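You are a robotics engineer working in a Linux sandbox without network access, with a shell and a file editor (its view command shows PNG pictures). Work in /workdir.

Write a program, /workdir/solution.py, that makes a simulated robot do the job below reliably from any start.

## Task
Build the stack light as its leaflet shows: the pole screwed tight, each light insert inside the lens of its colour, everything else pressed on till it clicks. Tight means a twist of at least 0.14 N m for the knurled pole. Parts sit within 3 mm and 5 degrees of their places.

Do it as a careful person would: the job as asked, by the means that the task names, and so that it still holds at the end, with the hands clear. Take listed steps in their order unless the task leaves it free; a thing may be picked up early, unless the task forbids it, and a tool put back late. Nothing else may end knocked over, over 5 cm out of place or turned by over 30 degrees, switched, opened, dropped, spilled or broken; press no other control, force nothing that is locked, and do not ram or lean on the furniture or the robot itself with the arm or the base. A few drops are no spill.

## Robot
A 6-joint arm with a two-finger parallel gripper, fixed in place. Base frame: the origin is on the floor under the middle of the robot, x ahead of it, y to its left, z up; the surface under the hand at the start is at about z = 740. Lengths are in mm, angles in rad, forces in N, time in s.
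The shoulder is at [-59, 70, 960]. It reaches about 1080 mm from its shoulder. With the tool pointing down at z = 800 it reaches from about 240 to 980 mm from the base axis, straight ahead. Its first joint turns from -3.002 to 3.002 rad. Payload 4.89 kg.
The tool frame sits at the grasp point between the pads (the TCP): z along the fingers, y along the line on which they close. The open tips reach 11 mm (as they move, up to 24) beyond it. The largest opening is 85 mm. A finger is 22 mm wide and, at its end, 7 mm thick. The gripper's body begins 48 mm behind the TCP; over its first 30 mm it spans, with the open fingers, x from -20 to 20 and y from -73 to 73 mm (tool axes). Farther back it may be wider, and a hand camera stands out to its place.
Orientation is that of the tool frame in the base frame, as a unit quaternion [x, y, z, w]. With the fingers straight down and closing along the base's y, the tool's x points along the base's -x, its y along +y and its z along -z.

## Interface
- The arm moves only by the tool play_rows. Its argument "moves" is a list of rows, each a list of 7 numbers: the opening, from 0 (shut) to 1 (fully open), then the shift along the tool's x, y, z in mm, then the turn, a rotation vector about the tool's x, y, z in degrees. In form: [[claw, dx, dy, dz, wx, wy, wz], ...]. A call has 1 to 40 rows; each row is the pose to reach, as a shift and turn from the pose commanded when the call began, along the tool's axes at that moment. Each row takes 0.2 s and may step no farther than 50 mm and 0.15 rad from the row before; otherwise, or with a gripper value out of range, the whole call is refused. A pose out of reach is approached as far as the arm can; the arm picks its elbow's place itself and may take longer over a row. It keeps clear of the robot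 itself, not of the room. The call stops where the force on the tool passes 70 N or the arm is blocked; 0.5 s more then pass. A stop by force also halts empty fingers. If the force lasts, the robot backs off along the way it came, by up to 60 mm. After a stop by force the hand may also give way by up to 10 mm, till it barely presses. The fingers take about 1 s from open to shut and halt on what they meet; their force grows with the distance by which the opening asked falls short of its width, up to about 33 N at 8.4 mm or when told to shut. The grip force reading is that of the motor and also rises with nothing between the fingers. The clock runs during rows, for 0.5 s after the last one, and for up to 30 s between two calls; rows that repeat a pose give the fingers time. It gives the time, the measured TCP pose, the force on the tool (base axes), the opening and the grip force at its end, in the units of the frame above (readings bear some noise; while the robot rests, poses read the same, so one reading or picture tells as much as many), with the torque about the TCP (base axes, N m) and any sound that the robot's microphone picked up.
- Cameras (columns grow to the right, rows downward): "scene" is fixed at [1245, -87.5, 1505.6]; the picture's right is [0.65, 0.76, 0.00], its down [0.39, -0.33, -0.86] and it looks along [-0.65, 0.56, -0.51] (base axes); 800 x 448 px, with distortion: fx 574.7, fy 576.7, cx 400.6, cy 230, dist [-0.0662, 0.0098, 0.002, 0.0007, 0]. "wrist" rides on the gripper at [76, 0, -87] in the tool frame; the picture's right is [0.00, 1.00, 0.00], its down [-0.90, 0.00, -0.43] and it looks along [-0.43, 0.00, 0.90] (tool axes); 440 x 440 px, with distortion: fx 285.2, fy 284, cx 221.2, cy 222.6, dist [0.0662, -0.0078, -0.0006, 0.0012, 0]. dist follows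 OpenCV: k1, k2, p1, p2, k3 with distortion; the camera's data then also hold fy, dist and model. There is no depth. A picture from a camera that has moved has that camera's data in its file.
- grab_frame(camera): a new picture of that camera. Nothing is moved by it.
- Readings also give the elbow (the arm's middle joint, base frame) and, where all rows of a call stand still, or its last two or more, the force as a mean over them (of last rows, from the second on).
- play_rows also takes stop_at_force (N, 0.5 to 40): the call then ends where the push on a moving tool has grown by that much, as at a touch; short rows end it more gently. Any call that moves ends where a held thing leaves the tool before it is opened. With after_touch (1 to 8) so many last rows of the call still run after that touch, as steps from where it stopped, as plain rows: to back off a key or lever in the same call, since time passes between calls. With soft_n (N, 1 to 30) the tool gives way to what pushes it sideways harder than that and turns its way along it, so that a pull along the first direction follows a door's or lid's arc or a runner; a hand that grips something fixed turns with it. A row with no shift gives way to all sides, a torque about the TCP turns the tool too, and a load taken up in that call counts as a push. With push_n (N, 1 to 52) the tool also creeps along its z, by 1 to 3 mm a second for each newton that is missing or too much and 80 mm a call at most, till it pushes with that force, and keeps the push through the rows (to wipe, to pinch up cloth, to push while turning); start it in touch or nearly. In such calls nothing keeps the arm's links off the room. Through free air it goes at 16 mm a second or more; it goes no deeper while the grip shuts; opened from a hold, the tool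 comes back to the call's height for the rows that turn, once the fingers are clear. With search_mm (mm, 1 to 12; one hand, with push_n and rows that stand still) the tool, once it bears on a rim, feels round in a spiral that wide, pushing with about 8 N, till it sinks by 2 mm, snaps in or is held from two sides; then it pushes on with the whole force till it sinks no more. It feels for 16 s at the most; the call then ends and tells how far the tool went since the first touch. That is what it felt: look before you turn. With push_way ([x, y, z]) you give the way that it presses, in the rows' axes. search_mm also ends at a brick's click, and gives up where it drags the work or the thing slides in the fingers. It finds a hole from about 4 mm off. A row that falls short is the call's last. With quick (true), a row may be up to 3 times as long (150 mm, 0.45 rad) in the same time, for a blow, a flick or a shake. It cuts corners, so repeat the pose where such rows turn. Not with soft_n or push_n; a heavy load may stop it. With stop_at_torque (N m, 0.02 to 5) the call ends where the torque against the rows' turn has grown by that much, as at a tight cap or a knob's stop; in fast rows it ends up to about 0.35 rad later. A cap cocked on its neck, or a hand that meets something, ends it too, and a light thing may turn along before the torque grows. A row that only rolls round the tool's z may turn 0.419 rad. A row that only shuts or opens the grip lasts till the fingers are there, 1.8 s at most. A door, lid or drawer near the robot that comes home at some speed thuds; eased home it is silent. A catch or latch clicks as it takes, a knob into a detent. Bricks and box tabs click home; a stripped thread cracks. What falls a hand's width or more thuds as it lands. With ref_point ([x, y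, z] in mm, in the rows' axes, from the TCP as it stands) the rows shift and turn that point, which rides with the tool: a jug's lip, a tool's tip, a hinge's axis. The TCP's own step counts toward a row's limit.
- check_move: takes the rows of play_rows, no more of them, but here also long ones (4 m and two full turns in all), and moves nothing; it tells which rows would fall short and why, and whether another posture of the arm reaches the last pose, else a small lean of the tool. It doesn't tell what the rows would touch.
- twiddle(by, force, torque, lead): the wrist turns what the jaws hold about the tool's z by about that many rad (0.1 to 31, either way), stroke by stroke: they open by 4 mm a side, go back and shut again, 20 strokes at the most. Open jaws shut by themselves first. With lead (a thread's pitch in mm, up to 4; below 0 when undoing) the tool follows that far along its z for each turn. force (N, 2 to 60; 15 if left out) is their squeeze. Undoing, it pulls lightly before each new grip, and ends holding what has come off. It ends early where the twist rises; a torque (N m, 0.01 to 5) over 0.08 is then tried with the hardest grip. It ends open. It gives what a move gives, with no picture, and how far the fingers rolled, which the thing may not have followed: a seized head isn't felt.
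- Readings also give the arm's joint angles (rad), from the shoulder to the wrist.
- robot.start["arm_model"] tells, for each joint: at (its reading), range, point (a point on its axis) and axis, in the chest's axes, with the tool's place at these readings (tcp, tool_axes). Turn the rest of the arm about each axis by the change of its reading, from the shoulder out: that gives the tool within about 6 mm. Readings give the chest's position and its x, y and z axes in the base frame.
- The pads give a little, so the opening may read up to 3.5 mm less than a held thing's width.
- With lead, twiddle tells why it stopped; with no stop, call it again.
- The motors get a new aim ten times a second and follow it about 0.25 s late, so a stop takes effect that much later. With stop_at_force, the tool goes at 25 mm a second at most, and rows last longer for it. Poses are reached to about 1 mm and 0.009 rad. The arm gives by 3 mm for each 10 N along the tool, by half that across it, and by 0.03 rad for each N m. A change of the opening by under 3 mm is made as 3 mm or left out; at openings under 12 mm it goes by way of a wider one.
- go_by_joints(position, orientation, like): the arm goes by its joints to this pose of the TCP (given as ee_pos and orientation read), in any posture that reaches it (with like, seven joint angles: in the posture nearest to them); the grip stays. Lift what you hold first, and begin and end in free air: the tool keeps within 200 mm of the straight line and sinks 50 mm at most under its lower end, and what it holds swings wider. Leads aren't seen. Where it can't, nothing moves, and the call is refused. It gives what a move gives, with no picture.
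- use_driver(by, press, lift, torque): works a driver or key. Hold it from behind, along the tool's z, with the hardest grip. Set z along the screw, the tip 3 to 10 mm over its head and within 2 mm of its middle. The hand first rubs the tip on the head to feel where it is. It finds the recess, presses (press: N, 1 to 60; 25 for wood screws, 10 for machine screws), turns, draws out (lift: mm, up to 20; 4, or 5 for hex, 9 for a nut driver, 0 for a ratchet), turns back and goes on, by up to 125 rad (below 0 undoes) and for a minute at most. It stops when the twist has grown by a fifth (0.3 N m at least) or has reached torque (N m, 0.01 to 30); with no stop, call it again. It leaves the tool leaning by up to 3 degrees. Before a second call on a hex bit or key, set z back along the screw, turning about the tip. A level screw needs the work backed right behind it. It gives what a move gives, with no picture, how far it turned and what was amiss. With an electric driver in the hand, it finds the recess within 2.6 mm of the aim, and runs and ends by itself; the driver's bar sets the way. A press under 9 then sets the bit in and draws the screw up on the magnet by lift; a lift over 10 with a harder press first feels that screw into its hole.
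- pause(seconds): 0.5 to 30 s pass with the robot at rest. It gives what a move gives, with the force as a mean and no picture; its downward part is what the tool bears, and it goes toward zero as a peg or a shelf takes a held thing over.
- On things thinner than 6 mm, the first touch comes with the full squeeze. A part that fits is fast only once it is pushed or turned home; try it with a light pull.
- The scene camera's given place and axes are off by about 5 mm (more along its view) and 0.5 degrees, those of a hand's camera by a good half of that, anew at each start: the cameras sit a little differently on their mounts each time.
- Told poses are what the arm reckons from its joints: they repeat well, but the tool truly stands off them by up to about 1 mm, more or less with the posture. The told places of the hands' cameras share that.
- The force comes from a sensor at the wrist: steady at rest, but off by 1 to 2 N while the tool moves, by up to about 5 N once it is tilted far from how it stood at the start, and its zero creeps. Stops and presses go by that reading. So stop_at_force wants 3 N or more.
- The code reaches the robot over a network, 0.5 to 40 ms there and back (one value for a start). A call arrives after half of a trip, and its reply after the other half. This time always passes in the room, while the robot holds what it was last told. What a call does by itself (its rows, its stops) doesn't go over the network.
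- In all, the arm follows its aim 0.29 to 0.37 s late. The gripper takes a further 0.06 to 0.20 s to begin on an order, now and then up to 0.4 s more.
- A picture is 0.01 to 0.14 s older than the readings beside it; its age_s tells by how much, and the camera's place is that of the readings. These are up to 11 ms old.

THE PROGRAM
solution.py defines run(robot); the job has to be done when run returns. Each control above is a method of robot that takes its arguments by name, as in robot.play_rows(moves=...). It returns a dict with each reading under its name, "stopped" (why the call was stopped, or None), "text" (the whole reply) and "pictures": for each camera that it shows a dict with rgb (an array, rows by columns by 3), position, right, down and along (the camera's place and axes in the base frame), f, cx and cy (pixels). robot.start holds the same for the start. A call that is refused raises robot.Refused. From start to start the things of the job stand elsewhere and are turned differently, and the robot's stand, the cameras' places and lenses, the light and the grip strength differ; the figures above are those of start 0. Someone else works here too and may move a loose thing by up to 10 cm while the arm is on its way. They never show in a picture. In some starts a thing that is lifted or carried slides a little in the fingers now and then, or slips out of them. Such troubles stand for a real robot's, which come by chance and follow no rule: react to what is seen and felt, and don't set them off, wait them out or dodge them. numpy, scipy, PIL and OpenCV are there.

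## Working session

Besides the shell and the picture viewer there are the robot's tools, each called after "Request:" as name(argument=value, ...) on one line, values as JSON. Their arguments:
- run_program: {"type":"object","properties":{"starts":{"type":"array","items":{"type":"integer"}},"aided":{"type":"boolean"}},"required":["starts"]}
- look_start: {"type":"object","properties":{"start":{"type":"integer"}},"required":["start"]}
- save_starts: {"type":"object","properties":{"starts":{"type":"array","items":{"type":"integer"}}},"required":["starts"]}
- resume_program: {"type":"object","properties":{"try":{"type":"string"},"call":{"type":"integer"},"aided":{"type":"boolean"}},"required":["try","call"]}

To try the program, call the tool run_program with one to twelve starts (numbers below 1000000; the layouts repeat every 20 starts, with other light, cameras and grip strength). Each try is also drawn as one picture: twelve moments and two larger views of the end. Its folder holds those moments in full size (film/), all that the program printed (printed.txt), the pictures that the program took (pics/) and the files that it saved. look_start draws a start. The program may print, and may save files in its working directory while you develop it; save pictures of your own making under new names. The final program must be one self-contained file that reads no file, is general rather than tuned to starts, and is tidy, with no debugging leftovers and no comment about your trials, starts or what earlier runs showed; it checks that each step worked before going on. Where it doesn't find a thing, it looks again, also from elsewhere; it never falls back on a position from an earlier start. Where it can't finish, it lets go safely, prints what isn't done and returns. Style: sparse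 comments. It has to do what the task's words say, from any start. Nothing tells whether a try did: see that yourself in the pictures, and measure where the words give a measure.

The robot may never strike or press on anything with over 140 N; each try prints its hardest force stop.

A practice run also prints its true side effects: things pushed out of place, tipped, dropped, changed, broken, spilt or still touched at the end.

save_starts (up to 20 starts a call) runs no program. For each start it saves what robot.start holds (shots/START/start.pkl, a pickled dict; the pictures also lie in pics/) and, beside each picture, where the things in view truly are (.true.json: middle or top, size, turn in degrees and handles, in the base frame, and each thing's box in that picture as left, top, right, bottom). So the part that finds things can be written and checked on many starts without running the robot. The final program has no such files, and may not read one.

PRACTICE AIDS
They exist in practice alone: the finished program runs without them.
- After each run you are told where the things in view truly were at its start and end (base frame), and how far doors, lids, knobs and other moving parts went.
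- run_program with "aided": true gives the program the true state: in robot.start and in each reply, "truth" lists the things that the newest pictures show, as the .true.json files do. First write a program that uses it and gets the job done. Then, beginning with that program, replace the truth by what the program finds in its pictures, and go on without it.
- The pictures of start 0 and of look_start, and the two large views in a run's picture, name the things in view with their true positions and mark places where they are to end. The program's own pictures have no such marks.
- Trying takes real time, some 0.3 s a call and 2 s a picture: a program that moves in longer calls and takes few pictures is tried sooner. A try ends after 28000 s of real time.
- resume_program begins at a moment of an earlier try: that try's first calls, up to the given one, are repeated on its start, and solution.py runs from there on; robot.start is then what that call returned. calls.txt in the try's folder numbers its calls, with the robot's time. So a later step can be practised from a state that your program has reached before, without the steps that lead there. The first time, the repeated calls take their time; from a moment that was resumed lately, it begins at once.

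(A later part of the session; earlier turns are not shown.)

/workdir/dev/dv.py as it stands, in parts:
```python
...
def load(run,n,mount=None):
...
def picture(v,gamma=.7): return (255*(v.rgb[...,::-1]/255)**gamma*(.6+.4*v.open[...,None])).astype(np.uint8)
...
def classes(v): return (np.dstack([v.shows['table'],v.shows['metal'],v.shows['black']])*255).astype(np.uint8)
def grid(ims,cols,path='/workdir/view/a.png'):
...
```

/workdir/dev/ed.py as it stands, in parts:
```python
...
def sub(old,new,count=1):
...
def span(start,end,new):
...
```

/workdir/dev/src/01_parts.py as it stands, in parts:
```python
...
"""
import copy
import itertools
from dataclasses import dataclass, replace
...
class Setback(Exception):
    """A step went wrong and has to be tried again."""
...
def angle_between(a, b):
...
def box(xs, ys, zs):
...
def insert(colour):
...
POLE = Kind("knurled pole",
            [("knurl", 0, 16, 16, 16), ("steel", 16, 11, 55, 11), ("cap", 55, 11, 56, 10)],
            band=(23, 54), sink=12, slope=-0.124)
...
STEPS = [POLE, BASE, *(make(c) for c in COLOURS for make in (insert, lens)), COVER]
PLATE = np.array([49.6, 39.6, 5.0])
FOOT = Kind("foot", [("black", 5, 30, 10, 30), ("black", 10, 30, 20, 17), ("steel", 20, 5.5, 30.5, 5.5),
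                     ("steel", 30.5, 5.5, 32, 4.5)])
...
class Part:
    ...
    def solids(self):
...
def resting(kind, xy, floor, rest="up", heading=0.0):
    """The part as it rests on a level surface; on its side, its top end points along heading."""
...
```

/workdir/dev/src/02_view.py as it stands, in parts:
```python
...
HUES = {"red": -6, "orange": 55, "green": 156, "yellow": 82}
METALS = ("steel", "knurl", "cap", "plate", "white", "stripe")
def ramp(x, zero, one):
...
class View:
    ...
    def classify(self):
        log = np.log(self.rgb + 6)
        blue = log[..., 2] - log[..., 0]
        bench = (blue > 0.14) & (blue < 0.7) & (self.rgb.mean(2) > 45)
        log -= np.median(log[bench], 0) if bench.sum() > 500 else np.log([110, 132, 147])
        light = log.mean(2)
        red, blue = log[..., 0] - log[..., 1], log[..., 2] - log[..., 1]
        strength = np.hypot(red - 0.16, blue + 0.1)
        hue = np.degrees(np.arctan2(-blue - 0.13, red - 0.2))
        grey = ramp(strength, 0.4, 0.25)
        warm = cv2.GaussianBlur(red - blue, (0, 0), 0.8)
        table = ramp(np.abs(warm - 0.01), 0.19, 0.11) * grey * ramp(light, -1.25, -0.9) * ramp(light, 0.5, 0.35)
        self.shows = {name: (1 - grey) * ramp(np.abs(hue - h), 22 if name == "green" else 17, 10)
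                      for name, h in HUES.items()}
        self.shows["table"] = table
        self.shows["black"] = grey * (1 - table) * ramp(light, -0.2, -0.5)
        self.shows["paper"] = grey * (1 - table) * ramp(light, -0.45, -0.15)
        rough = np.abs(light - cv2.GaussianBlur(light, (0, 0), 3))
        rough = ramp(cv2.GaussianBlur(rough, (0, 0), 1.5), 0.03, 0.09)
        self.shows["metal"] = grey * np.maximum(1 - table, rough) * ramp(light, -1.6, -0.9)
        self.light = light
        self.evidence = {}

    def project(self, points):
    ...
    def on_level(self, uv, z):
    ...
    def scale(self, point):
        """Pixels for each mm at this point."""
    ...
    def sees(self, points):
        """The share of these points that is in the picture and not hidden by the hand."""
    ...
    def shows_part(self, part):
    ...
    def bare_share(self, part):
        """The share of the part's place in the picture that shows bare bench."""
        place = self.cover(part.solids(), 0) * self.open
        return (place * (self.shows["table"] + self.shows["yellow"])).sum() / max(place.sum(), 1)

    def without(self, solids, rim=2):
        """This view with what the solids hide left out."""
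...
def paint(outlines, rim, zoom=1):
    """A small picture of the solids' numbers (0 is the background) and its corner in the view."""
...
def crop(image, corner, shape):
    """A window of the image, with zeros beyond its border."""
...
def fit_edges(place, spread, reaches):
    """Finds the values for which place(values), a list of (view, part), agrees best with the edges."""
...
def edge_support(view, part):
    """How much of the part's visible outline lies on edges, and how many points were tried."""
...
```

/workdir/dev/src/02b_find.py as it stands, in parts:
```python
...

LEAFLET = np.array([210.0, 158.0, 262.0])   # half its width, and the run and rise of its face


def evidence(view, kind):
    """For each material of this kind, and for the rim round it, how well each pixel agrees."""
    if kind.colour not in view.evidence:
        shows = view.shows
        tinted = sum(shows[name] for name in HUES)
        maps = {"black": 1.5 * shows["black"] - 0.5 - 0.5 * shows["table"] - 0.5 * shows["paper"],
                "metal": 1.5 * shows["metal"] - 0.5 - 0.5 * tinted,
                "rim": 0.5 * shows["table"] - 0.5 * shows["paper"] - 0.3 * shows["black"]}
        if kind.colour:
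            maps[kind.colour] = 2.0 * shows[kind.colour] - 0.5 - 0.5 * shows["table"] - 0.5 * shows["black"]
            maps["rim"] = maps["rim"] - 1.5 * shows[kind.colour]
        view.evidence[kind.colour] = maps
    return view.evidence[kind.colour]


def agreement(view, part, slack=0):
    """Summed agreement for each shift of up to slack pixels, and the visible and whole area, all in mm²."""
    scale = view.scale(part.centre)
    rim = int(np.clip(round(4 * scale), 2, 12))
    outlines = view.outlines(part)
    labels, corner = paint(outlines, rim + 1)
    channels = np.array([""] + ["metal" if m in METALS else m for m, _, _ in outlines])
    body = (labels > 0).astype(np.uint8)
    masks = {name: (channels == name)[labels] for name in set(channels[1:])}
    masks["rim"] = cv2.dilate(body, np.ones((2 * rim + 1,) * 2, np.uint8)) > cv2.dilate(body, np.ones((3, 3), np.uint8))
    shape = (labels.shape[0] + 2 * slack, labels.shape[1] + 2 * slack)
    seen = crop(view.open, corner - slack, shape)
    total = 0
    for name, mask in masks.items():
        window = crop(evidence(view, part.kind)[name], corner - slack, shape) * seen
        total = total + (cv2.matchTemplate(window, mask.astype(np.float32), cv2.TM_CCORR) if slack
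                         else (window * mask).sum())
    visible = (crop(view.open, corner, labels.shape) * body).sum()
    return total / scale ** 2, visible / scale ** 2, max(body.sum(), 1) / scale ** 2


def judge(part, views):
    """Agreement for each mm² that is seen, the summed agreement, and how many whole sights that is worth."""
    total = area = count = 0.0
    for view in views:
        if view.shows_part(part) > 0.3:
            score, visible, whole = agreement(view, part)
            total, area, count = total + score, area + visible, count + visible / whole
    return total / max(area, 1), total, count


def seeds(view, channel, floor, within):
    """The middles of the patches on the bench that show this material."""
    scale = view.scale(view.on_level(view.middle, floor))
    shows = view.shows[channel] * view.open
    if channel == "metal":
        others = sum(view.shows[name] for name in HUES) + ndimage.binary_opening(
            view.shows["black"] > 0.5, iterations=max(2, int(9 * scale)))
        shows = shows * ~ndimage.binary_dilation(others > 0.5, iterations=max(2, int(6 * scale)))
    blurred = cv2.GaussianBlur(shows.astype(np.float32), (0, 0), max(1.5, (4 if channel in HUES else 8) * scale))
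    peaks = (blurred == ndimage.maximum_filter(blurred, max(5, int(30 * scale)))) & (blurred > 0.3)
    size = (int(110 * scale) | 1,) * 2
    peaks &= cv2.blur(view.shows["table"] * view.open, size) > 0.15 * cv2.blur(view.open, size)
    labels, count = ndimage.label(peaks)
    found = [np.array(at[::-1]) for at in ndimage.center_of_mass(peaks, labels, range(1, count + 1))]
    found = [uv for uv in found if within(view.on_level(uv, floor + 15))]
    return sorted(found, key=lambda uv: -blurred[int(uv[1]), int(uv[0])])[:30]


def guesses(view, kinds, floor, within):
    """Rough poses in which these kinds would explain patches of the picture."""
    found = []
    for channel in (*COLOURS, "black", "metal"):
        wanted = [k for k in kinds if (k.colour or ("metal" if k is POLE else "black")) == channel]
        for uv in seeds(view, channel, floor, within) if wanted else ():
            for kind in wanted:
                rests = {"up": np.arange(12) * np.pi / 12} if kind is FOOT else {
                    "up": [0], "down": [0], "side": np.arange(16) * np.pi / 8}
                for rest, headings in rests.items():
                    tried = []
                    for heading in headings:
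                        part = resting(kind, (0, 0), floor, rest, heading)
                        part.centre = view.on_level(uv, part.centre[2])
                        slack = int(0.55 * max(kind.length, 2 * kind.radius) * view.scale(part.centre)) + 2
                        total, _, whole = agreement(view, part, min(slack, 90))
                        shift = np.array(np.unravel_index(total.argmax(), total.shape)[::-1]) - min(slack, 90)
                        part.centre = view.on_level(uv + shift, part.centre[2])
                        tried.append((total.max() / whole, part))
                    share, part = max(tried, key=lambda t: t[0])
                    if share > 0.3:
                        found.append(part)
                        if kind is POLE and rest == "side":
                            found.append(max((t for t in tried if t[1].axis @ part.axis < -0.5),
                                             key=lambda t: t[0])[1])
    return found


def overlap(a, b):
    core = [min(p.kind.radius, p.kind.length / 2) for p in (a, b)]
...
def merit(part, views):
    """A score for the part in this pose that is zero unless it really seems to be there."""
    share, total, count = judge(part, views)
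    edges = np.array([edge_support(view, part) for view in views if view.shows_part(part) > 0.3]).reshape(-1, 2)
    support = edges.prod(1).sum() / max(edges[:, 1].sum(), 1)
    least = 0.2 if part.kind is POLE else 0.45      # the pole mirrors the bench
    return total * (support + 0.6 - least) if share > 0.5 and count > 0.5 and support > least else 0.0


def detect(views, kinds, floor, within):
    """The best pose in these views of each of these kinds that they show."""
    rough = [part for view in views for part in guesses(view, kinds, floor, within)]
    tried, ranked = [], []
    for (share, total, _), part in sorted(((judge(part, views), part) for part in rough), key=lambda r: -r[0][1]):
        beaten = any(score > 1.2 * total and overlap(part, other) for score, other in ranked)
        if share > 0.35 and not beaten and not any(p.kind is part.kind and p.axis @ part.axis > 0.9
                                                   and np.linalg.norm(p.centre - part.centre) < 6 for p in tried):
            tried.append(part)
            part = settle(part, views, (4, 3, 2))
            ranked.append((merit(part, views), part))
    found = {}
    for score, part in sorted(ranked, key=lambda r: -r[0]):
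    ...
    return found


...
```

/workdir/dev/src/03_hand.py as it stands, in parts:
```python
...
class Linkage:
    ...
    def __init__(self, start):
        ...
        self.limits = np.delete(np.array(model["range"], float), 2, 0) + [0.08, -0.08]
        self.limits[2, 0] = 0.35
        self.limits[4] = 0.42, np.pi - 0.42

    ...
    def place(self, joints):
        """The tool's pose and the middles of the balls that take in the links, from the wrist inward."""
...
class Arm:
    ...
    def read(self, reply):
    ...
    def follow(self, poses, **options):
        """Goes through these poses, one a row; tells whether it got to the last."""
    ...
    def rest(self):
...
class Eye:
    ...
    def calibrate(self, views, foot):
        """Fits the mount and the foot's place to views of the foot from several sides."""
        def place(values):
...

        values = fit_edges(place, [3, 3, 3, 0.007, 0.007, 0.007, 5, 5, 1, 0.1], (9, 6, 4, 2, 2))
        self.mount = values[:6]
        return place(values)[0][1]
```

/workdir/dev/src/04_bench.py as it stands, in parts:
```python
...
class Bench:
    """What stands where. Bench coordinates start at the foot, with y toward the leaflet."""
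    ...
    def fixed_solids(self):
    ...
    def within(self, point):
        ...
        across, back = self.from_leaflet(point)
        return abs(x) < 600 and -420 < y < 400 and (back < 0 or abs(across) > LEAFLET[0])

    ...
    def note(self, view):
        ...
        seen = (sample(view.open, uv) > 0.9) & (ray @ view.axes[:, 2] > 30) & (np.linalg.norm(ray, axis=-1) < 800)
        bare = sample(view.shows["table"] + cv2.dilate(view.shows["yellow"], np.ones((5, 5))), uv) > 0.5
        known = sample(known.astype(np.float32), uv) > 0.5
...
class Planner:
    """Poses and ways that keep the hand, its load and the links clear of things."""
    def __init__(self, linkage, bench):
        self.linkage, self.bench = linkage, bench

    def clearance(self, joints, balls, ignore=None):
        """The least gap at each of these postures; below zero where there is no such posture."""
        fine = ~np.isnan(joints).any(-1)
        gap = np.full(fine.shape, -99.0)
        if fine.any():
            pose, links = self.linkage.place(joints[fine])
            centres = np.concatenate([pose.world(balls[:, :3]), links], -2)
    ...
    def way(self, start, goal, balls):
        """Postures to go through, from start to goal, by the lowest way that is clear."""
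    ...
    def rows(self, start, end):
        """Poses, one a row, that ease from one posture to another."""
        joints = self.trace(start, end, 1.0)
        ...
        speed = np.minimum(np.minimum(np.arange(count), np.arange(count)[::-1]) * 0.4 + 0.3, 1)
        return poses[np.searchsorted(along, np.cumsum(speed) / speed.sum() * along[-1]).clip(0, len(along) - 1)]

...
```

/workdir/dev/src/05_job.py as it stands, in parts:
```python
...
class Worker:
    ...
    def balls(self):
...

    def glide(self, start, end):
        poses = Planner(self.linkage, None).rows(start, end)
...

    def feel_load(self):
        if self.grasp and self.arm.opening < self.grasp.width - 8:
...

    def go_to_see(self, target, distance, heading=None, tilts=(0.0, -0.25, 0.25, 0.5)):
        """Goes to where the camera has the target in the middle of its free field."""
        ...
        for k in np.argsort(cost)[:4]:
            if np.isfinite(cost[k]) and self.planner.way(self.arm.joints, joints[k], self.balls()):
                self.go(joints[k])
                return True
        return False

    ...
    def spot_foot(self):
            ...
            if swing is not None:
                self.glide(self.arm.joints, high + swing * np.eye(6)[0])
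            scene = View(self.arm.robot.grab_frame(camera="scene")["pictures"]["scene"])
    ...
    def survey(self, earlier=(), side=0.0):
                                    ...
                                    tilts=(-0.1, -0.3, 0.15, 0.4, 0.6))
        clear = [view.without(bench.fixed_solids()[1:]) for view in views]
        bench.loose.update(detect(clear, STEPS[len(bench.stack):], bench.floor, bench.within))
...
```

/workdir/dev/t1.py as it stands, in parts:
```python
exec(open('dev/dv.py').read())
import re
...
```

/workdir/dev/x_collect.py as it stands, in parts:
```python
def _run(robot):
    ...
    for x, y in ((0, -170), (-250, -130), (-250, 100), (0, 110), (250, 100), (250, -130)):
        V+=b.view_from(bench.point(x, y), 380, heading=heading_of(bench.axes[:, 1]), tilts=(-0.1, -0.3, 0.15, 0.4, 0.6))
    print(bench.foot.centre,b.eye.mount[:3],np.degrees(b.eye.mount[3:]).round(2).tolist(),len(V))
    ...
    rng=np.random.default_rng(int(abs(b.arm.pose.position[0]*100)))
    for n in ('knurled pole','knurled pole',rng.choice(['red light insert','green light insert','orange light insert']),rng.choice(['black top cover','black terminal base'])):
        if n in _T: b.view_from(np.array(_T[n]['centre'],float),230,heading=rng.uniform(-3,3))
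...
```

View /workdir/view/a.png

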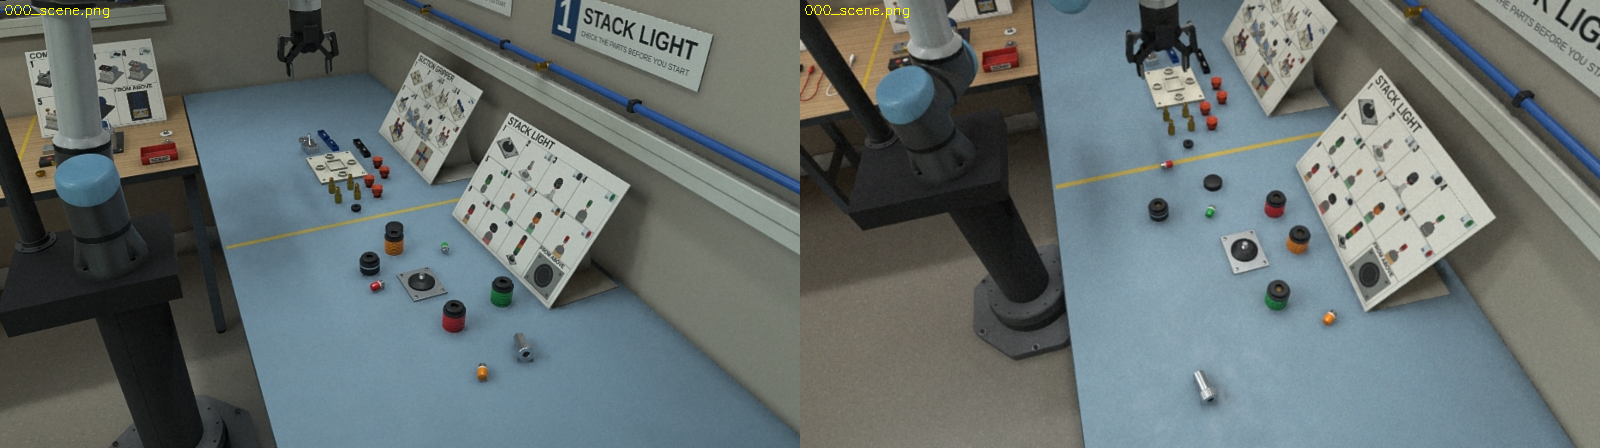

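```bash
cd /workdir; python - <<'E'
import sys; sys.path.insert(0,'dev')
from ed import *
sub('''        self.limits[2, 0] = 0.35
''','''        self.limits[1, 0] = -0.17       # farther back, the elbow meets the robot's post
        self.limits[2, 0] = 0.35
''')
sub('tilts=(-0.1, -0.3, 0.15, 0.4, 0.6)','tilts=(0.1, 0.3, -0.15, -0.4, -0.6)')
sub('tilts=(0.0, -0.25, 0.25, 0.5)','tilts=(0.0, 0.25, -0.25, -0.5)')
sub('''        return poses[np.searchsorted(along, np.cumsum(speed) / speed.sum() * along[-1]).clip(0, len(along) - 1)]''',
'''        return joints[np.searchsorted(along, np.cumsum(speed) / speed.sum() * along[-1]).clip(0, len(along) - 1)]''')
sub('"""Poses, one a row, that ease from one posture to another."""','"""Postures, one a row, that ease from one to another."""')
span('    def glide(self','    def feel_load','''    def glide(self, end):
        arm = self.arm
        rows = Planner(self.linkage, None).rows(arm.joints, end)
        while len(rows):
            poses = self.linkage.place(rows[:38])[0]
            count = np.argmax(np.r_[Rotation.from_matrix(arm.aim.axes.T @ poses.axes).magnitude(), 9] > 2.4)
            arrived = arm.follow(poses[:count])
            self.feel_load()
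            if not arrived:
                if self.planner:
                    self.planner.barred.append(end)
                raise Setback(f"the arm stopped on its way ({arm.stopped})")
            rows = rows[count:]

    def go(self, goal):
        corners = self.planner.way(self.arm.joints, goal, self.balls())
        if corners is None:
            self.planner.barred.append(goal)
            raise Setback("there is no clear way")
        for end in corners[1:]:
            if np.abs(end - self.arm.joints).max() > 0.003:
                self.glide(end)

''')
sub('self.glide(self.arm.joints, high + swing','self.glide(high + swing')
sub('''        self.linkage, self.bench = linkage, bench
''','''        self.linkage, self.bench = linkage, bench
        self.barred = []        # postures that the arm failed to get to
''')
sub('''        fine = ~np.isnan(joints).any(-1)
''','''        fine = ~np.isnan(joints).any(-1)
        for posture in self.barred:
            fine &= np.abs(joints - posture).max(-1) > 0.06
''')
span('            if np.isfinite(cost[k]) and self.planner.way','        return False','''            if np.isfinite(cost[k]):
                with contextlib.suppress(Setback):
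                    self.go(joints[k])
                    return True
''')
sub('import copy\n','import contextlib\nimport copy\n')
sub('''        values = fit_edges(place, [3, 3, 3, 0.007, 0.007, 0.007, 5, 5, 1, 0.1], (9, 6, 4, 2, 2))
''','''        for height in (3.0, 1e-3):
            values = fit_edges(place, [3, 3, 4, 0.007, 0.007, 0.007, 5, 5, height, 0.1], (9, 6, 4, 2, 2))
            if abs(values[8]) > 3:
                break
''')
sub('''"""Fits the mount and the foot's place to views of the foot from several sides."""''','''"""Fits the mount and the foot's place to views of the foot; its height stays unless they disagree."""''')
sub('''        return abs(x) < 600 and -420 < y < 400 and (back < 0 or abs(across) > LEAFLET[0])''','''        on_foot = abs(x) < PLATE[0] and abs(y) < PLATE[1]
        return abs(x) < 520 and -420 < y < 400 and (back < 0 or abs(across) > LEAFLET[0]) and not on_foot''')
sub('view.without(bench.fixed_solids()[1:]) for view in views','view.without(bench.fixed_solids()) for view in views')
E
cat > dev/t_survey.py <<'E'
exec(open('dev/dv.py').read())
NM={'terminal base':'black terminal base','top cover':'black top cover'}
def one(d):
    if not glob.glob(d+'/truth.pkl'): return d+' -'
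    T=pickle.load(open(d+'/truth.pkl','rb')); n=len(glob.glob(d+'/shot*.pkl'))
    last=load(d,n); V=[load(d,k,last.s['mount']) for k in range(8,n+1)]
    B=Bench(last.foot,last.s['leaflet']); t=time.time(); C=[v.without(B.fixed_solids()) for v in V]
    r=detect(C[:6],STEPS,740,B.within); out=d[-3:]+f' {time.time()-t:.0f}s'
    for k in STEPS:
        p=r.get(k); tc=np.array(T[NM.get(k.name,k.name)]['centre'])
        if p is None: out+=f' |{k.name} MISSING'; continue
        e=np.linalg.norm(p.centre-tc); es=np.array([edge_support(v,p) for v in C[:6] if v.shows_part(p)>.3])
        out+=f' |{p.rest[0]} {e:.1f} {judge(p,C[:6])[0]:.2f} {es.prod(1).sum()/es[:,1].sum():.2f}'
    # false positives: mask the true parts and look again, all views and single ones
    M=[v.without([s for p in r.values() for s in p.solids()],3) for v in C]
    for j,vs in enumerate([M[:6]]+[[v] for v in M]):
        for k,p in detect(vs,STEPS,740,B.within).items():
            out+=f'\n    FALSE view {j} {k.name} {p.rest} {((p.centre-B.origin)@B.axes).round()} {np.array(judge(p,vs))} {np.array([edge_support(v,p)[0] for v in vs if v.shows_part(p)>.3])}'
    for j,v in enumerate(C):
        p=r.get(POLE)
        if p and v.shows_part(p)>.8:
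            q=detect([v],[POLE],740,lambda x:np.linalg.norm(x-p.centre)<60).get(POLE)
            out+=(f'\n    pole {j}' if j==0 else f' {j}:')+(f' {np.linalg.norm(q.centre-p.centre):.1f},{np.degrees(angle_between(q.axis,p.axis)):.0f}d,{judge(q,[v])[0]:.2f},{edge_support(v,q)[0]:.2f}' if q else ' none')
    return out
from multiprocessing import Pool
with Pool(2) as P:
    for o in P.imap(one,sorted(glob.glob(sys.argv[1]))): print(o)
E
OMP_NUM_THREADS=1 python dev/t_survey.py 'runs/008_*'
```

```text
t20 13s |s 2.1 0.89 0.46 |u 0.4 0.62 0.56 |s 1.8 1.30 0.50 |u 0.8 0.89 0.57 |s 0.5 1.03 0.54 |orange lens MISSING |s 1.1 1.26 0.55 |u 1.7 0.91 0.66 |u 0.7 0.67 0.58
    FALSE view 0 knurled pole up [217. 296.  28.] [   0.61 3445.61    3.  ] [0.26 0.2  0.23]
    FALSE view 1 orange lens up [-283.  -72.   26.] [   1.1  2523.21    0.68] [0.86]
    FALSE view 1 knurled pole down [236. 345.  28.] [   0.97 2067.99    0.99] [0.27]
    FALSE view 1 top cover up [-315.  -41.    8.] [  0.75 799.33   0.53] [0.81]
    FALSE view 2 orange lens up [-282.  -69.   26.] [   0.85 2210.29    1.  ] [0.9]
    FALSE view 2 knurled pole up [-424.  231.   28.] [   0.95 1853.5     1.  ] [0.31]
    FALSE view 3 knurled pole side [-469.  222.   14.] [   0.98 1850.93    0.99] [0.38]
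    FALSE view 10 knurled pole side [ -36. -390.   14.] [   1.   1868.32    0.99] [0.23] 4: 2.9,7d,0.87,0.39 5: 1.9,6d,0.86,0.58 6: 1.9,9d,0.76,0.37 7: 1.6,10d,0.92,0.36
t21 7s |s 2.4 0.92 0.35 |u 2.1 0.62 0.58 |s 0.8 1.43 0.56 |u 1.6 0.84 0.72 |s 1.3 1.29 0.67 |u 0.9 0.84 0.54 |s 1.0 1.16 0.64 |u 0.7 0.89 0.59 |u 1.2 0.61 0.73
    FALSE view 0 knurled pole down [215. 285.  28.] [   0.62 3514.12    3.  ] [0.21 0.22 0.28]
    FALSE view 1 knurled pole side [227. 322.  14.] [   0.97 1775.85    1.  ] [0.35]
    FALSE view 2 knurled pole side [-418.  237.   14.] [   0.99 1768.12    1.  ] [0.36]
    FALSE view 3 knurled pole side [-478.  222.   14.] [   1.   1822.65    1.  ] [0.43] 3: 2.7,9d,0.89,0.48 4: 1.4,1d,1.05,0.35 5: 1.6,3d,0.99,0.52 6: 3.1,25d,1.03,0.30 7: 3.6,15d,1.13,0.35
t22 6s |s 2.1 1.02 0.44 |u 0.9 0.56 0.80 |s 1.4 1.47 0.63 |u 0.6 0.93 0.74 |s 1.0 1.19 0.70 |u 1.2 0.94 0.69 |s 1.6 1.06 0.53 |u 0.6 0.85 0.78 |u 1.3 0.74 0.87
    FALSE view 0 knurled pole side [-482.  224.   13.] [   0.97 2601.5     1.43] [0.21 0.36]
    FALSE view 2 knurled pole side [-418.  241.   13.] [   0.99 1781.58    1.  ] [0.32]
    FALSE view 3 knurled pole side [-482.  224.   13.] [   0.99 1713.29    0.94] [0.38] 5: 1.8,12d,1.14,0.50 6: 1.5,4d,0.88,0.38 7: 5.9,163d,0.89,0.27
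runs/008_start23 -
t24 10s |u 409.5 1.00 0.34 |u 1.4 0.60 0.85 |s 1.8 1.23 0.55 |u 1.0 0.95 0.82 |s 1.3 1.10 0.57 |u 1.4 0.86 0.62 |s 2.2 1.16 0.59 |u 0.6 0.86 0.60 |d 1.0 0.54 0.87
    FALSE view 0 knurled pole side [   6. -136.   13.] [   0.86 3879.89    2.54] [0.47 0.25 0.75]
    FALSE view 1 knurled pole side [   9. -138.   13.] [   0.91 1492.75    1.  ] [0.5]
    FALSE view 2 knurled pole side [-418.  240.   13.] [   0.98 1745.81    1.  ] [0.36]
    FALSE view 3 knurled pole side [-483.  225.   13.] [   0.98 1780.28    0.98] [0.37]
    FALSE view 6 knurled pole side [  15. -139.   13.] [   0.93 1540.29    0.88] [0.54]
    FALSE view 7 knurled pole side [   7. -135.   13.] [   0.92 1463.2     1.  ] [0.29]
    FALSE view 8 knurled pole side [   8. -135.   13.] [   0.93 1448.62    1.  ] [0.54]
    FALSE view 10 knurled pole side [-418.  242.   13.] [   1.   1845.09    0.99] [0.38]
    pole 0 22.4,97d,1.00,0.44 4: 24.3,97d,1.01,0.50 5: 12.7,0d,0.98,0.35
runs/008_start25 -
t26 7s |s 3.9 1.05 0.49 |u 0.9 0.63 0.72 |s 1.7 1.30 0.61 |u 0.9 0.91 0.80 |s 0.3 1.32 0.65 |u 0.7 0.92 0.67 |s 1.7 1.28 0.61 |u 0.5 0.95 0.69 |u 1.2 0.67 0.77
    FALSE view 0 knurled pole side [-486.  222.   14.] [   0.99 1733.04    0.95] [0.47]
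    FALSE view 2 knurled pole side [-419.  242.   14.] [   1.05 1361.41    0.81] [0.59]
    FALSE view 3 knurled pole side [-486.  222.   14.] [   0.99 1733.04    0.95] [0.47]
    FALSE view 10 knurled pole down [-138.  186.   28.] [  0.59 641.17   0.6 ] [0.25] 4: 3.7,3d,1.09,0.73 5: 3.3,4d,0.93,0.77 6: 4.1,2d,0.82,0.48 7: 4.1,2d,0.82,0.49
t27 9s |s 0.5 1.02 0.56 |u 0.4 0.59 0.78 |s 0.5 1.26 0.61 |u 0.5 0.95 0.78 |s 1.3 1.16 0.67 |u 0.7 0.79 0.78 |s 1.2 1.20 0.60 |u 0.7 0.85 0.81 |u 0.5 0.59 0.88
    FALSE view 0 knurled pole up [200. 234.  28.] [   0.99 5398.31    3.  ] [0.32 0.3  0.36]
    FALSE view 1 knurled pole up [202. 237.  28.] [   0.99 1971.99    1.  ] [0.36]
    FALSE view 2 knurled pole side [-434.  223.   14.] [   1.01 1978.97    1.  ] [0.36]
    FALSE view 3 knurled pole side [-480.  220.   14.] [   0.99 1801.31    0.96] [0.39]
    FALSE view 5 knurled pole side [-26. 196.  14.] [   0.69 1099.29    0.84] [0.25]
    FALSE view 9 knurled pole side [-429.  211.   14.] [  0.98 987.3    0.51] [0.44] 1: 5.3,0d,1.05,0.68 2: 3.3,7d,0.94,0.39 3: 0.2,0d,1.00,0.54 6: 0.9,1d,0.99,0.58 7: 0.4,0d,1.01,0.50 9: 1.1,0d,0.99,0.71
t28 6s |s 344.2 0.97 0.34 |u 1.6 0.52 0.78 |s 1.6 1.30 0.47 |u 1.2 0.84 0.73 |s 1.5 1.06 0.54 |u 1.5 0.75 0.68 |s 1.6 1.20 0.63 |u 1.0 0.81 0.76 |top cover MISSING
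    FALSE view 0 knurled pole side [183. 219.  15.] [   0.99 5107.54    2.92] [0.19 0.33 0.39 0.46]
    FALSE view 1 knurled pole side [  85. -129.   15.] [   0.74 1221.15    1.  ] [0.6]
    FALSE view 2 knurled pole down [-423.  220.   28.] [   0.94 1844.32    1.  ] [0.35]
    FALSE view 3 knurled pole side [-482.  223.   15.] [   0.97 1720.33    0.96] [0.34]
    FALSE view 3 top cover up [-189.   67.    9.] [   0.56 1078.29    1.  ] [0.87]
    FALSE view 4 knurled pole down [-172.   55.   28.] [   1.1  1804.05    1.  ] [0.31]
    FALSE view 6 knurled pole side [  82. -124.   15.] [   0.99 1755.81    1.  ] [0.56]
    FALSE view 7 knurled pole side [  85. -121.   15.] [   1.1  1707.31    1.  ] [0.39]
    FALSE view 8 knurled pole side [  84. -122.   15.] [   1.03 1595.32    1.  ] [0.33]
    FALSE view 8 top cover up [-192.   68.    9.] [  0.71 825.53   0.64] [0.92]
    FALSE view 9 knurled pole side [  82. -121.   15.] [  0.61 960.01   1.  ] [0.25]
    FALSE view 10 top cover up [-189.   68.    9.] [   0.81 1475.4     1.  ] [0.86]
    pole 0 23.7,159d,0.98,0.38 3: 1.4,163d,0.96,0.41 4: 38.1,165d,0.99,0.38 5: 51.5,6d,0.97,0.51
t29 5s |s 2.1 1.01 0.48 |u 0.5 0.53 0.85 |s 0.5 1.24 0.59 |u 0.1 0.89 0.75 |s 1.5 1.06 0.60 |u 0.1 0.77 0.77 |s 1.3 1.26 0.64 |u 0.6 0.83 0.80 |u 0.9 0.59 0.90
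    FALSE view 0 knurled pole up [307. 258.  28.] [   0.91 4633.41    2.85] [0.18 0.22 0.26]
    FALSE view 2 knurled pole side [-444.  221.   14.] [   0.99 1963.39    1.  ] [0.45]
    FALSE view 3 knurled pole side [-479.  220.   14.] [   0.99 1767.55    0.95] [0.38]
    FALSE view 5 knurled pole side [311. 334.  14.] [   0.95 1451.76    1.  ] [0.34]
    FALSE view 6 knurled pole down [308. 262.  28.] [   0.96 1846.81    1.  ] [0.24]
    FALSE view 10 knurled pole side [-167. -413.   14.] [   0.95 1321.16    0.9 ] [0.48]
    pole 0 4.0,4d,1.00,0.64 2: 1.5,6d,0.98,0.53 3: 0.7,2d,1.05,0.49 6: 1.7,5d,1.01,0.60 7: 1.7,5d,0.97,0.59 8: 2.8,5d,0.86,0.39
```

```bash
cd /workdir; cat > dev/t1.py <<'E'
exec(open('dev/dv.py').read())
rows=[[] for _ in range(6)]
for d in sorted(glob.glob('runs/008_*')):
    if not glob.glob(d+'/truth.pkl'): continue
    T=pickle.load(open(d+'/truth.pkl','rb')); n=len(glob.glob(d+'/shot*.pkl')); m=load(d,n).s['mount']
    V=[load(d,k,m) for k in range(8,n+1)]
    for j,(name,vs) in enumerate((('knurled pole',V[6:8]),('black top cover',V[:6]),('black terminal base',V[:6]))):
        c=np.array(T[name]['centre']); v=max(vs,key=lambda v:v.sees(c+box([-30,30],[-30,30],[0]))+1e-4*v.scale(c))
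        uv=v.project(c); z=200/(110*v.scale(c)); M=np.array([[z,0,100-z*uv[0]],[0,z,100-z*uv[1]]])
        rows[2*j].append(cv2.warpAffine(picture(v),M,(200,200),flags=cv2.INTER_CUBIC)); rows[2*j+1].append(cv2.warpAffine(classes(v),M,(200,200)))
grid(sum(rows,[]),8)
E
python dev/t1.py
```

```text
(no output)
```

View /workdir/view/a.png

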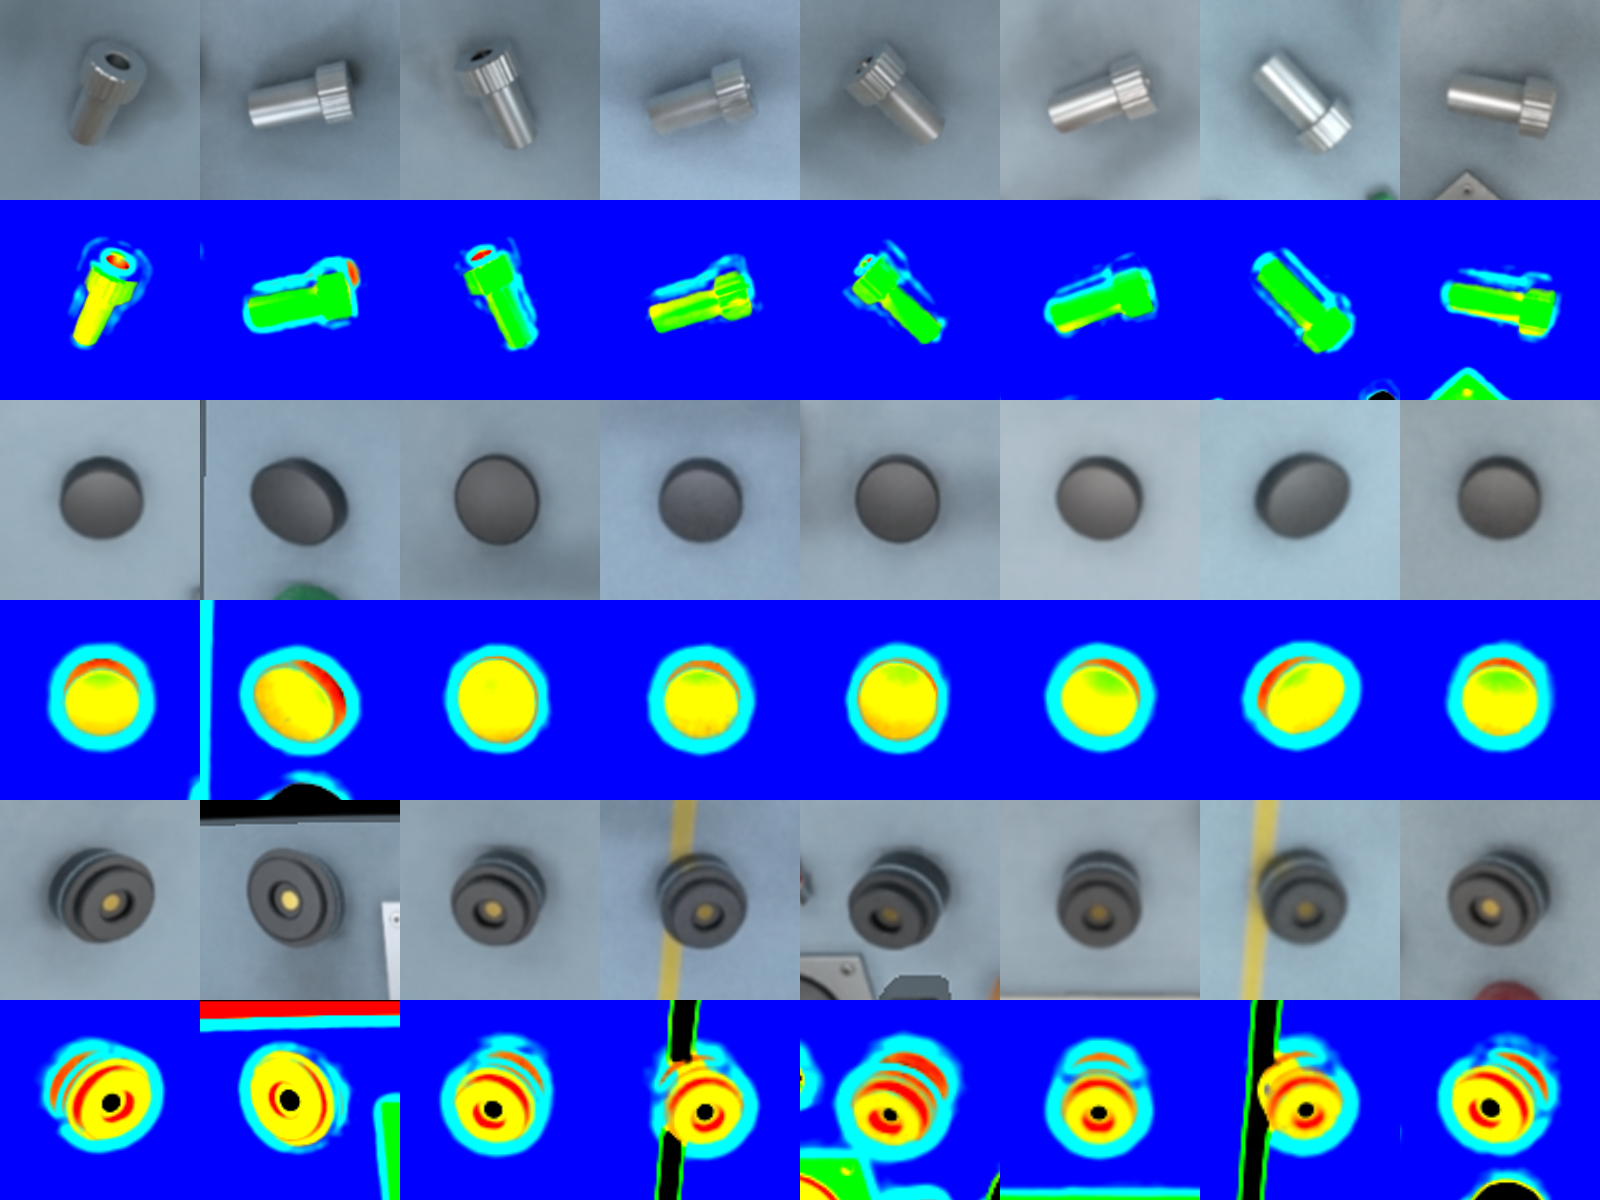

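```bash
cd /workdir; python - <<'E'
import sys; sys.path.insert(0,'dev')
from ed import *
span('        table = ramp(np.abs(warm','        self.light = light','''        bluish = ramp(np.abs(warm - 0.01), 0.19, 0.11) * grey
        weight = bluish * ramp(light, -0.9, -0.6) * ramp(light, 0.6, 0.45) * self.open
        shade = light - cv2.blur(light * weight, (61, 61)) / (cv2.blur(weight, (61, 61)) + 0.02)
        table = bluish * ramp(shade, -1.1, -0.75) * ramp(shade, 0.5, 0.35)
        rough = np.abs(light - cv2.GaussianBlur(light, (0, 0), 3))
        rough = ramp(cv2.GaussianBlur(rough, (0, 0), 1.5), 0.03, 0.09)
        self.shows = {name: (1 - grey) * ramp(np.abs(hue - h), 22 if name == "green" else 17, 10)
                      for name, h in HUES.items()}
        self.shows["table"] = table
        self.shows["bare"] = np.maximum(table, cv2.dilate(self.shows["yellow"], np.ones((5, 5))))
        self.shows["black"] = grey * np.maximum((1 - table) * ramp(shade, 0.0, -0.3), ramp(shade, -0.5, -0.85))
        self.shows["paper"] = grey * (1 - table) * ramp(shade, -0.45, -0.15)
        self.shows["metal"] = grey * np.maximum(1 - table, 0.45 * rough) * ramp(shade, -1.6, -0.9)
''')
sub('''(self.shows["table"] + self.shows["yellow"])''','''self.shows["bare"]''')
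sub('''view.shows["table"] + cv2.dilate(view.shows["yellow"], np.ones((5, 5)))''','''view.shows["bare"]''')
sub('''"black": 1.5 * shows["black"] - 0.5 - 0.5 * shows["table"] - 0.5 * shows["paper"],''','''"black": 1.8 * shows["black"] - 0.8,''')
sub('''"rim": 0.5 * shows["table"] - 0.5 * shows["paper"] - 0.3 * shows["black"]}''','''"rim": shows["bare"] - 0.5 - 0.3 * shows["paper"]}''')
span('def agreement(','def judge(','''def regions(view, part):
    """Small masks of the part's materials and of the rim round it, and their corner in the view."""
    rim = int(np.clip(round(4 * view.scale(part.centre)), 2, 12))
    outlines = view.outlines(part)
    labels, corner = paint(outlines, rim + 1)
    channels = np.array([""] + ["metal" if m in METALS else m for m, _, _ in outlines])
    masks = {name: (channels == name)[labels].astype(np.float32) for name in set(channels[1:])}
    near, far = (cv2.dilate(sum(masks.values()), np.ones((2 * r + 1,) * 2)) for r in (1, rim))
    return {**masks, "rim": far - near}, corner


def best_shift(view, part):
    """The part, shifted on its surface to where the picture agrees best, and that agreement for each pixel."""
    masks, corner = regions(view, part)
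    slack = min(int(0.55 * max(part.kind.length, 2 * part.kind.radius) * view.scale(part.centre)) + 2, 90)
    shape = tuple(np.add(masks["rim"].shape, 2 * slack))
    seen = crop(view.open, corner - slack, shape)
    total = sum(cv2.matchTemplate(crop(evidence(view, part.kind)[name], corner - slack, shape) * seen, mask, cv2.TM_CCORR)
                for name, mask in masks.items())
    total = cv2.GaussianBlur(total, (0, 0), 1.5 * view.scale(part.centre))
    shift = np.array(np.unravel_index(total.argmax(), total.shape)[::-1]) - slack
    area = sum(mask.sum() for name, mask in masks.items() if name != "rim")
    return total.max() / max(area, 1), replace(part, centre=view.on_level(view.project(part.centre) + shift, part.centre[2]))


''')
span('def judge(','def seeds(','''def judge(part, views):
    """The summed agreement (mm²), its mean, how many whole sights it rests on, and how bare the rim is."""
    total = area = sights = bare = rim = 0.0
    for view in views:
        if view.shows_part(part) > 0.3:
            masks, corner = regions(view, part)
            seen = crop(view.open, corner, masks["rim"].shape) / view.scale(part.centre) ** 2
            total += sum((crop(evidence(view, part.kind)[name], corner, seen.shape) * seen * mask).sum()
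                         for name, mask in masks.items())
            around = masks.pop("rim") * seen
            bare, rim = bare + (crop(view.shows["bare"], corner, seen.shape) * around).sum(), rim + around.sum()
            area, sights = area + (sum(masks.values()) * seen).sum(), sights + view.shows_part(part)
    return total, total / max(area, 1), sights, bare / max(rim, 1)


''')
span('                rests = {"up": np.arange(12)','    return found\n\n\ndef overlap','''                rests = {"up": HALF_TURN[::2]} if kind is FOOT else {
                    "up": [0], "down": [0], "side": 2 * HALF_TURN[::1 if kind is POLE else 2]}
                for rest, headings in rests.items():
                    height = resting(kind, (0, 0), floor, rest).centre[2]
                    tried = [best_shift(view, resting(kind, view.on_level(uv, height), floor, rest, heading))
                             for heading in headings]
                    share, part = max(tried, key=lambda t: t[0])
                    if share > 0.3:
                        found.append(part)
                        if kind is POLE and rest == "side":
                            found.append(max((t for t in tried if t[1].axis @ part.axis < -0.5),
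                                             key=lambda t: t[0])[1])
''')
sub('''of its face

''','''of its face
HALF_TURN = np.arange(28) * np.pi / 28

''')
span('    share, total, count = judge(part, views)','def detect(','''    total, share, sights, bare = judge(part, views)
    edges = np.array([edge_support(view, part) for view in views if view.shows_part(part) > 0.3]).reshape(-1, 2)
    support = edges.prod(1).sum() / max(edges[:, 1].sum(), 1)
    if part.kind is POLE:       # it mirrors the bench: its edges are faint, and it is easily mistaken
        return total * (support + 0.4) * (share > 0.45 and sights > 0.5 and support > 0.2 and bare > 0.72)
    odds = 0.8 if part.rest == "down" else 1.0
    return odds * total * (support + 0.15) * (share > 0.5 and sights > 0.5 and support > 0.42 and bare > 0.3)


''')
sub('for (share, total, _), part in sorted(((judge(part, views), part) for part in rough), key=lambda r: -r[0][1]):','for (total, share, _, _), part in sorted(((judge(part, views), part) for part in rough), key=lambda r: -r[0][0]):')
E
sed -i 's/{judge(p,C\[:6\])\[0\]:.2f}/{judge(p,C[:6])[1]:.2f} {judge(p,C[:6])[3]:.2f}/; s/{judge(q,\[v\])\[0\]:.2f}/{judge(q,[v])[1]:.2f}/' dev/t_survey.py
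OMP_NUM_THREADS=1 python dev/t_survey.py 'runs/008_*'
```

```text
t20 6s |s 2.1 0.51 0.99 0.46 |u 0.4 0.83 1.00 0.55 |s 1.9 1.13 0.96 0.49 |u 0.9 0.95 0.90 0.57 |s 0.6 0.81 0.94 0.53 |u 1.1 0.88 0.94 0.50 |s 2.3 1.12 0.90 0.55 |u 1.7 0.92 0.78 0.66 |u 0.7 0.92 1.00 0.58 4: 1.9,9d,0.57,0.69 5: 1.8,5d,0.48,0.55 6: 1.7,8d,0.61,0.41 7: 1.6,10d,0.84,0.36
t21 6s |s 0.7 0.68 0.99 0.45 |u 2.1 0.78 0.99 0.58 |s 1.4 1.29 0.99 0.53 |u 1.6 1.00 1.00 0.72 |s 1.2 1.17 0.96 0.66 |u 0.9 0.89 0.97 0.54 |s 1.4 1.07 0.96 0.64 |u 0.7 0.92 0.88 0.59 |u 1.3 0.93 1.00 0.73
    FALSE view 3 knurled pole up [-353.  -32.   28.] [573.35   0.46   1.     1.  ] [0.26]
    FALSE view 4 knurled pole side [205. 236.  14.] [1341.07    0.98    0.75    0.8 ] [0.42] 3: 0.6,0d,0.69,0.48 4: 0.7,13d,0.81,0.34 5: 3.9,12d,0.70,0.52 6: 1.1,165d,0.79,0.39 7: 0.5,1d,0.91,0.53
t22 6s |s 1.2 0.72 1.00 0.58 |u 0.9 0.82 1.00 0.81 |s 1.1 1.36 1.00 0.63 |u 0.6 1.02 1.00 0.74 |s 1.0 1.10 0.96 0.71 |u 1.2 0.96 0.92 0.69 |s 1.3 0.97 0.98 0.53 |u 0.6 0.93 0.98 0.78 |u 1.3 0.99 1.00 0.87 5: 1.0,3d,0.86,0.51 6: 0.8,1d,0.67,0.38 7: 0.4,0d,0.83,0.37
runs/008_start23 -
t24 4s |s 1.8 0.54 0.99 0.58 |u 1.4 0.82 1.00 0.85 |s 2.4 0.93 0.99 0.54 |u 1.0 0.99 1.00 0.82 |s 1.0 0.90 0.87 0.56 |u 1.4 0.90 0.90 0.62 |s 3.0 0.94 0.94 0.60 |u 2.0 0.95 0.98 0.61 |u 1.2 0.87 1.00 0.82
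    FALSE view 3 knurled pole up [-352.  -30.   26.] [611.27   0.49   1.     1.  ] [0.26]
    FALSE view 4 knurled pole side [207. 242.  13.] [1361.04    1.04    0.7     0.8 ] [0.52]
    FALSE view 10 top cover side [-356.  -30.   21.] [347.14   0.53   0.65   1.  ] [0.47]
    pole 0 1.0,0d,0.59,0.66 6: 1.2,1d,0.78,0.51 7: 0.8,0d,0.81,0.54
runs/008_start25 -
t26 9s |s 0.5 0.65 0.99 0.66 |u 0.9 0.84 1.00 0.71 |s 1.6 1.07 0.99 0.62 |u 0.9 0.97 0.88 0.80 |s 0.3 1.19 0.94 0.64 |u 0.8 0.96 0.96 0.67 |s 1.7 1.20 0.95 0.61 |u 0.6 1.01 0.97 0.68 |u 1.2 0.91 1.00 0.77
    FALSE view 0 knurled pole side [-422.  247.   14.] [1174.4     1.03    0.67    0.72] [0.59]
    FALSE view 2 knurled pole side [-422.  247.   14.] [1174.4     1.03    0.67    0.72] [0.59]
    FALSE view 3 knurled pole up [-356.  -31.   28.] [607.89   0.49   1.     1.  ] [0.27] 4: 0.7,1d,0.71,0.73 5: 0.9,1d,0.53,0.90 6: 1.3,0d,0.66,0.48 7: 1.0,0d,0.69,0.50
t27 5s |s 0.6 0.69 0.98 0.54 |u 0.4 0.80 0.97 0.78 |s 0.6 1.04 1.00 0.61 |u 0.5 1.01 1.00 0.78 |s 1.7 0.99 0.96 0.70 |u 0.7 0.86 0.98 0.78 |s 1.2 1.22 0.97 0.61 |u 0.7 0.91 0.98 0.81 |u 0.5 0.92 1.00 0.88
    FALSE view 4 knurled pole down [-177.  202.   28.] [767.43   0.63   0.82   0.87] [0.32]
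    FALSE view 8 top cover down [-488.  -67.    8.] [809.     1.01   0.57   0.79] [0.42]
    FALSE view 9 knurled pole side [-418.  235.   14.] [769.9    0.9    0.63   0.76] [0.43]
    FALSE view 9 top cover down [-235.  261.    8.] [736.83   0.93   0.51   0.57] [0.43] 1: 5.3,1d,0.62,0.70 2: 0.7,0d,0.66,0.57 3: 0.4,1d,0.77,0.54 6: 0.8,0d,0.79,0.58 7: 0.4,1d,0.81,0.51 9: 2.9,9d,0.73,0.43
t28 5s |s 2.8 0.64 0.97 0.45 |u 1.7 0.77 1.00 0.77 |s 0.9 1.19 1.00 0.47 |u 1.2 0.91 0.93 0.73 |s 1.4 0.88 0.94 0.55 |u 1.4 0.82 0.96 0.68 |s 1.5 1.13 0.94 0.63 |u 1.0 0.84 0.84 0.76 |u 1.7 0.82 1.00 0.80
    FALSE view 4 knurled pole down [177. 201.  28.] [825.4    0.64   0.81   0.86] [0.28]
    pole 0 0.5,0d,0.49,0.52 5: 2.9,157d,0.73,0.56 6: 3.0,10d,0.92,0.43 7: 3.0,10d,0.90,0.60 8: 20.1,97d,0.45,0.23
t29 7s |s 0.5 0.71 0.99 0.63 |u 0.5 0.74 1.00 0.85 |s 0.2 1.02 1.00 0.58 |u 0.1 0.95 1.00 0.75 |s 1.5 0.83 0.93 0.60 |u 0.1 0.82 0.98 0.76 |s 1.3 1.11 0.92 0.66 |u 0.6 0.91 1.00 0.80 |u 0.9 0.90 1.00 0.89
    pole 0 6.1,2d,0.57,0.65 2: 0.3,0d,0.73,0.53 3: 2.4,8d,0.76,0.50 6: 0.2,0d,0.87,0.59 7: 0.3,0d,0.84,0.59 8: 3.4,0d,0.78,0.39
```

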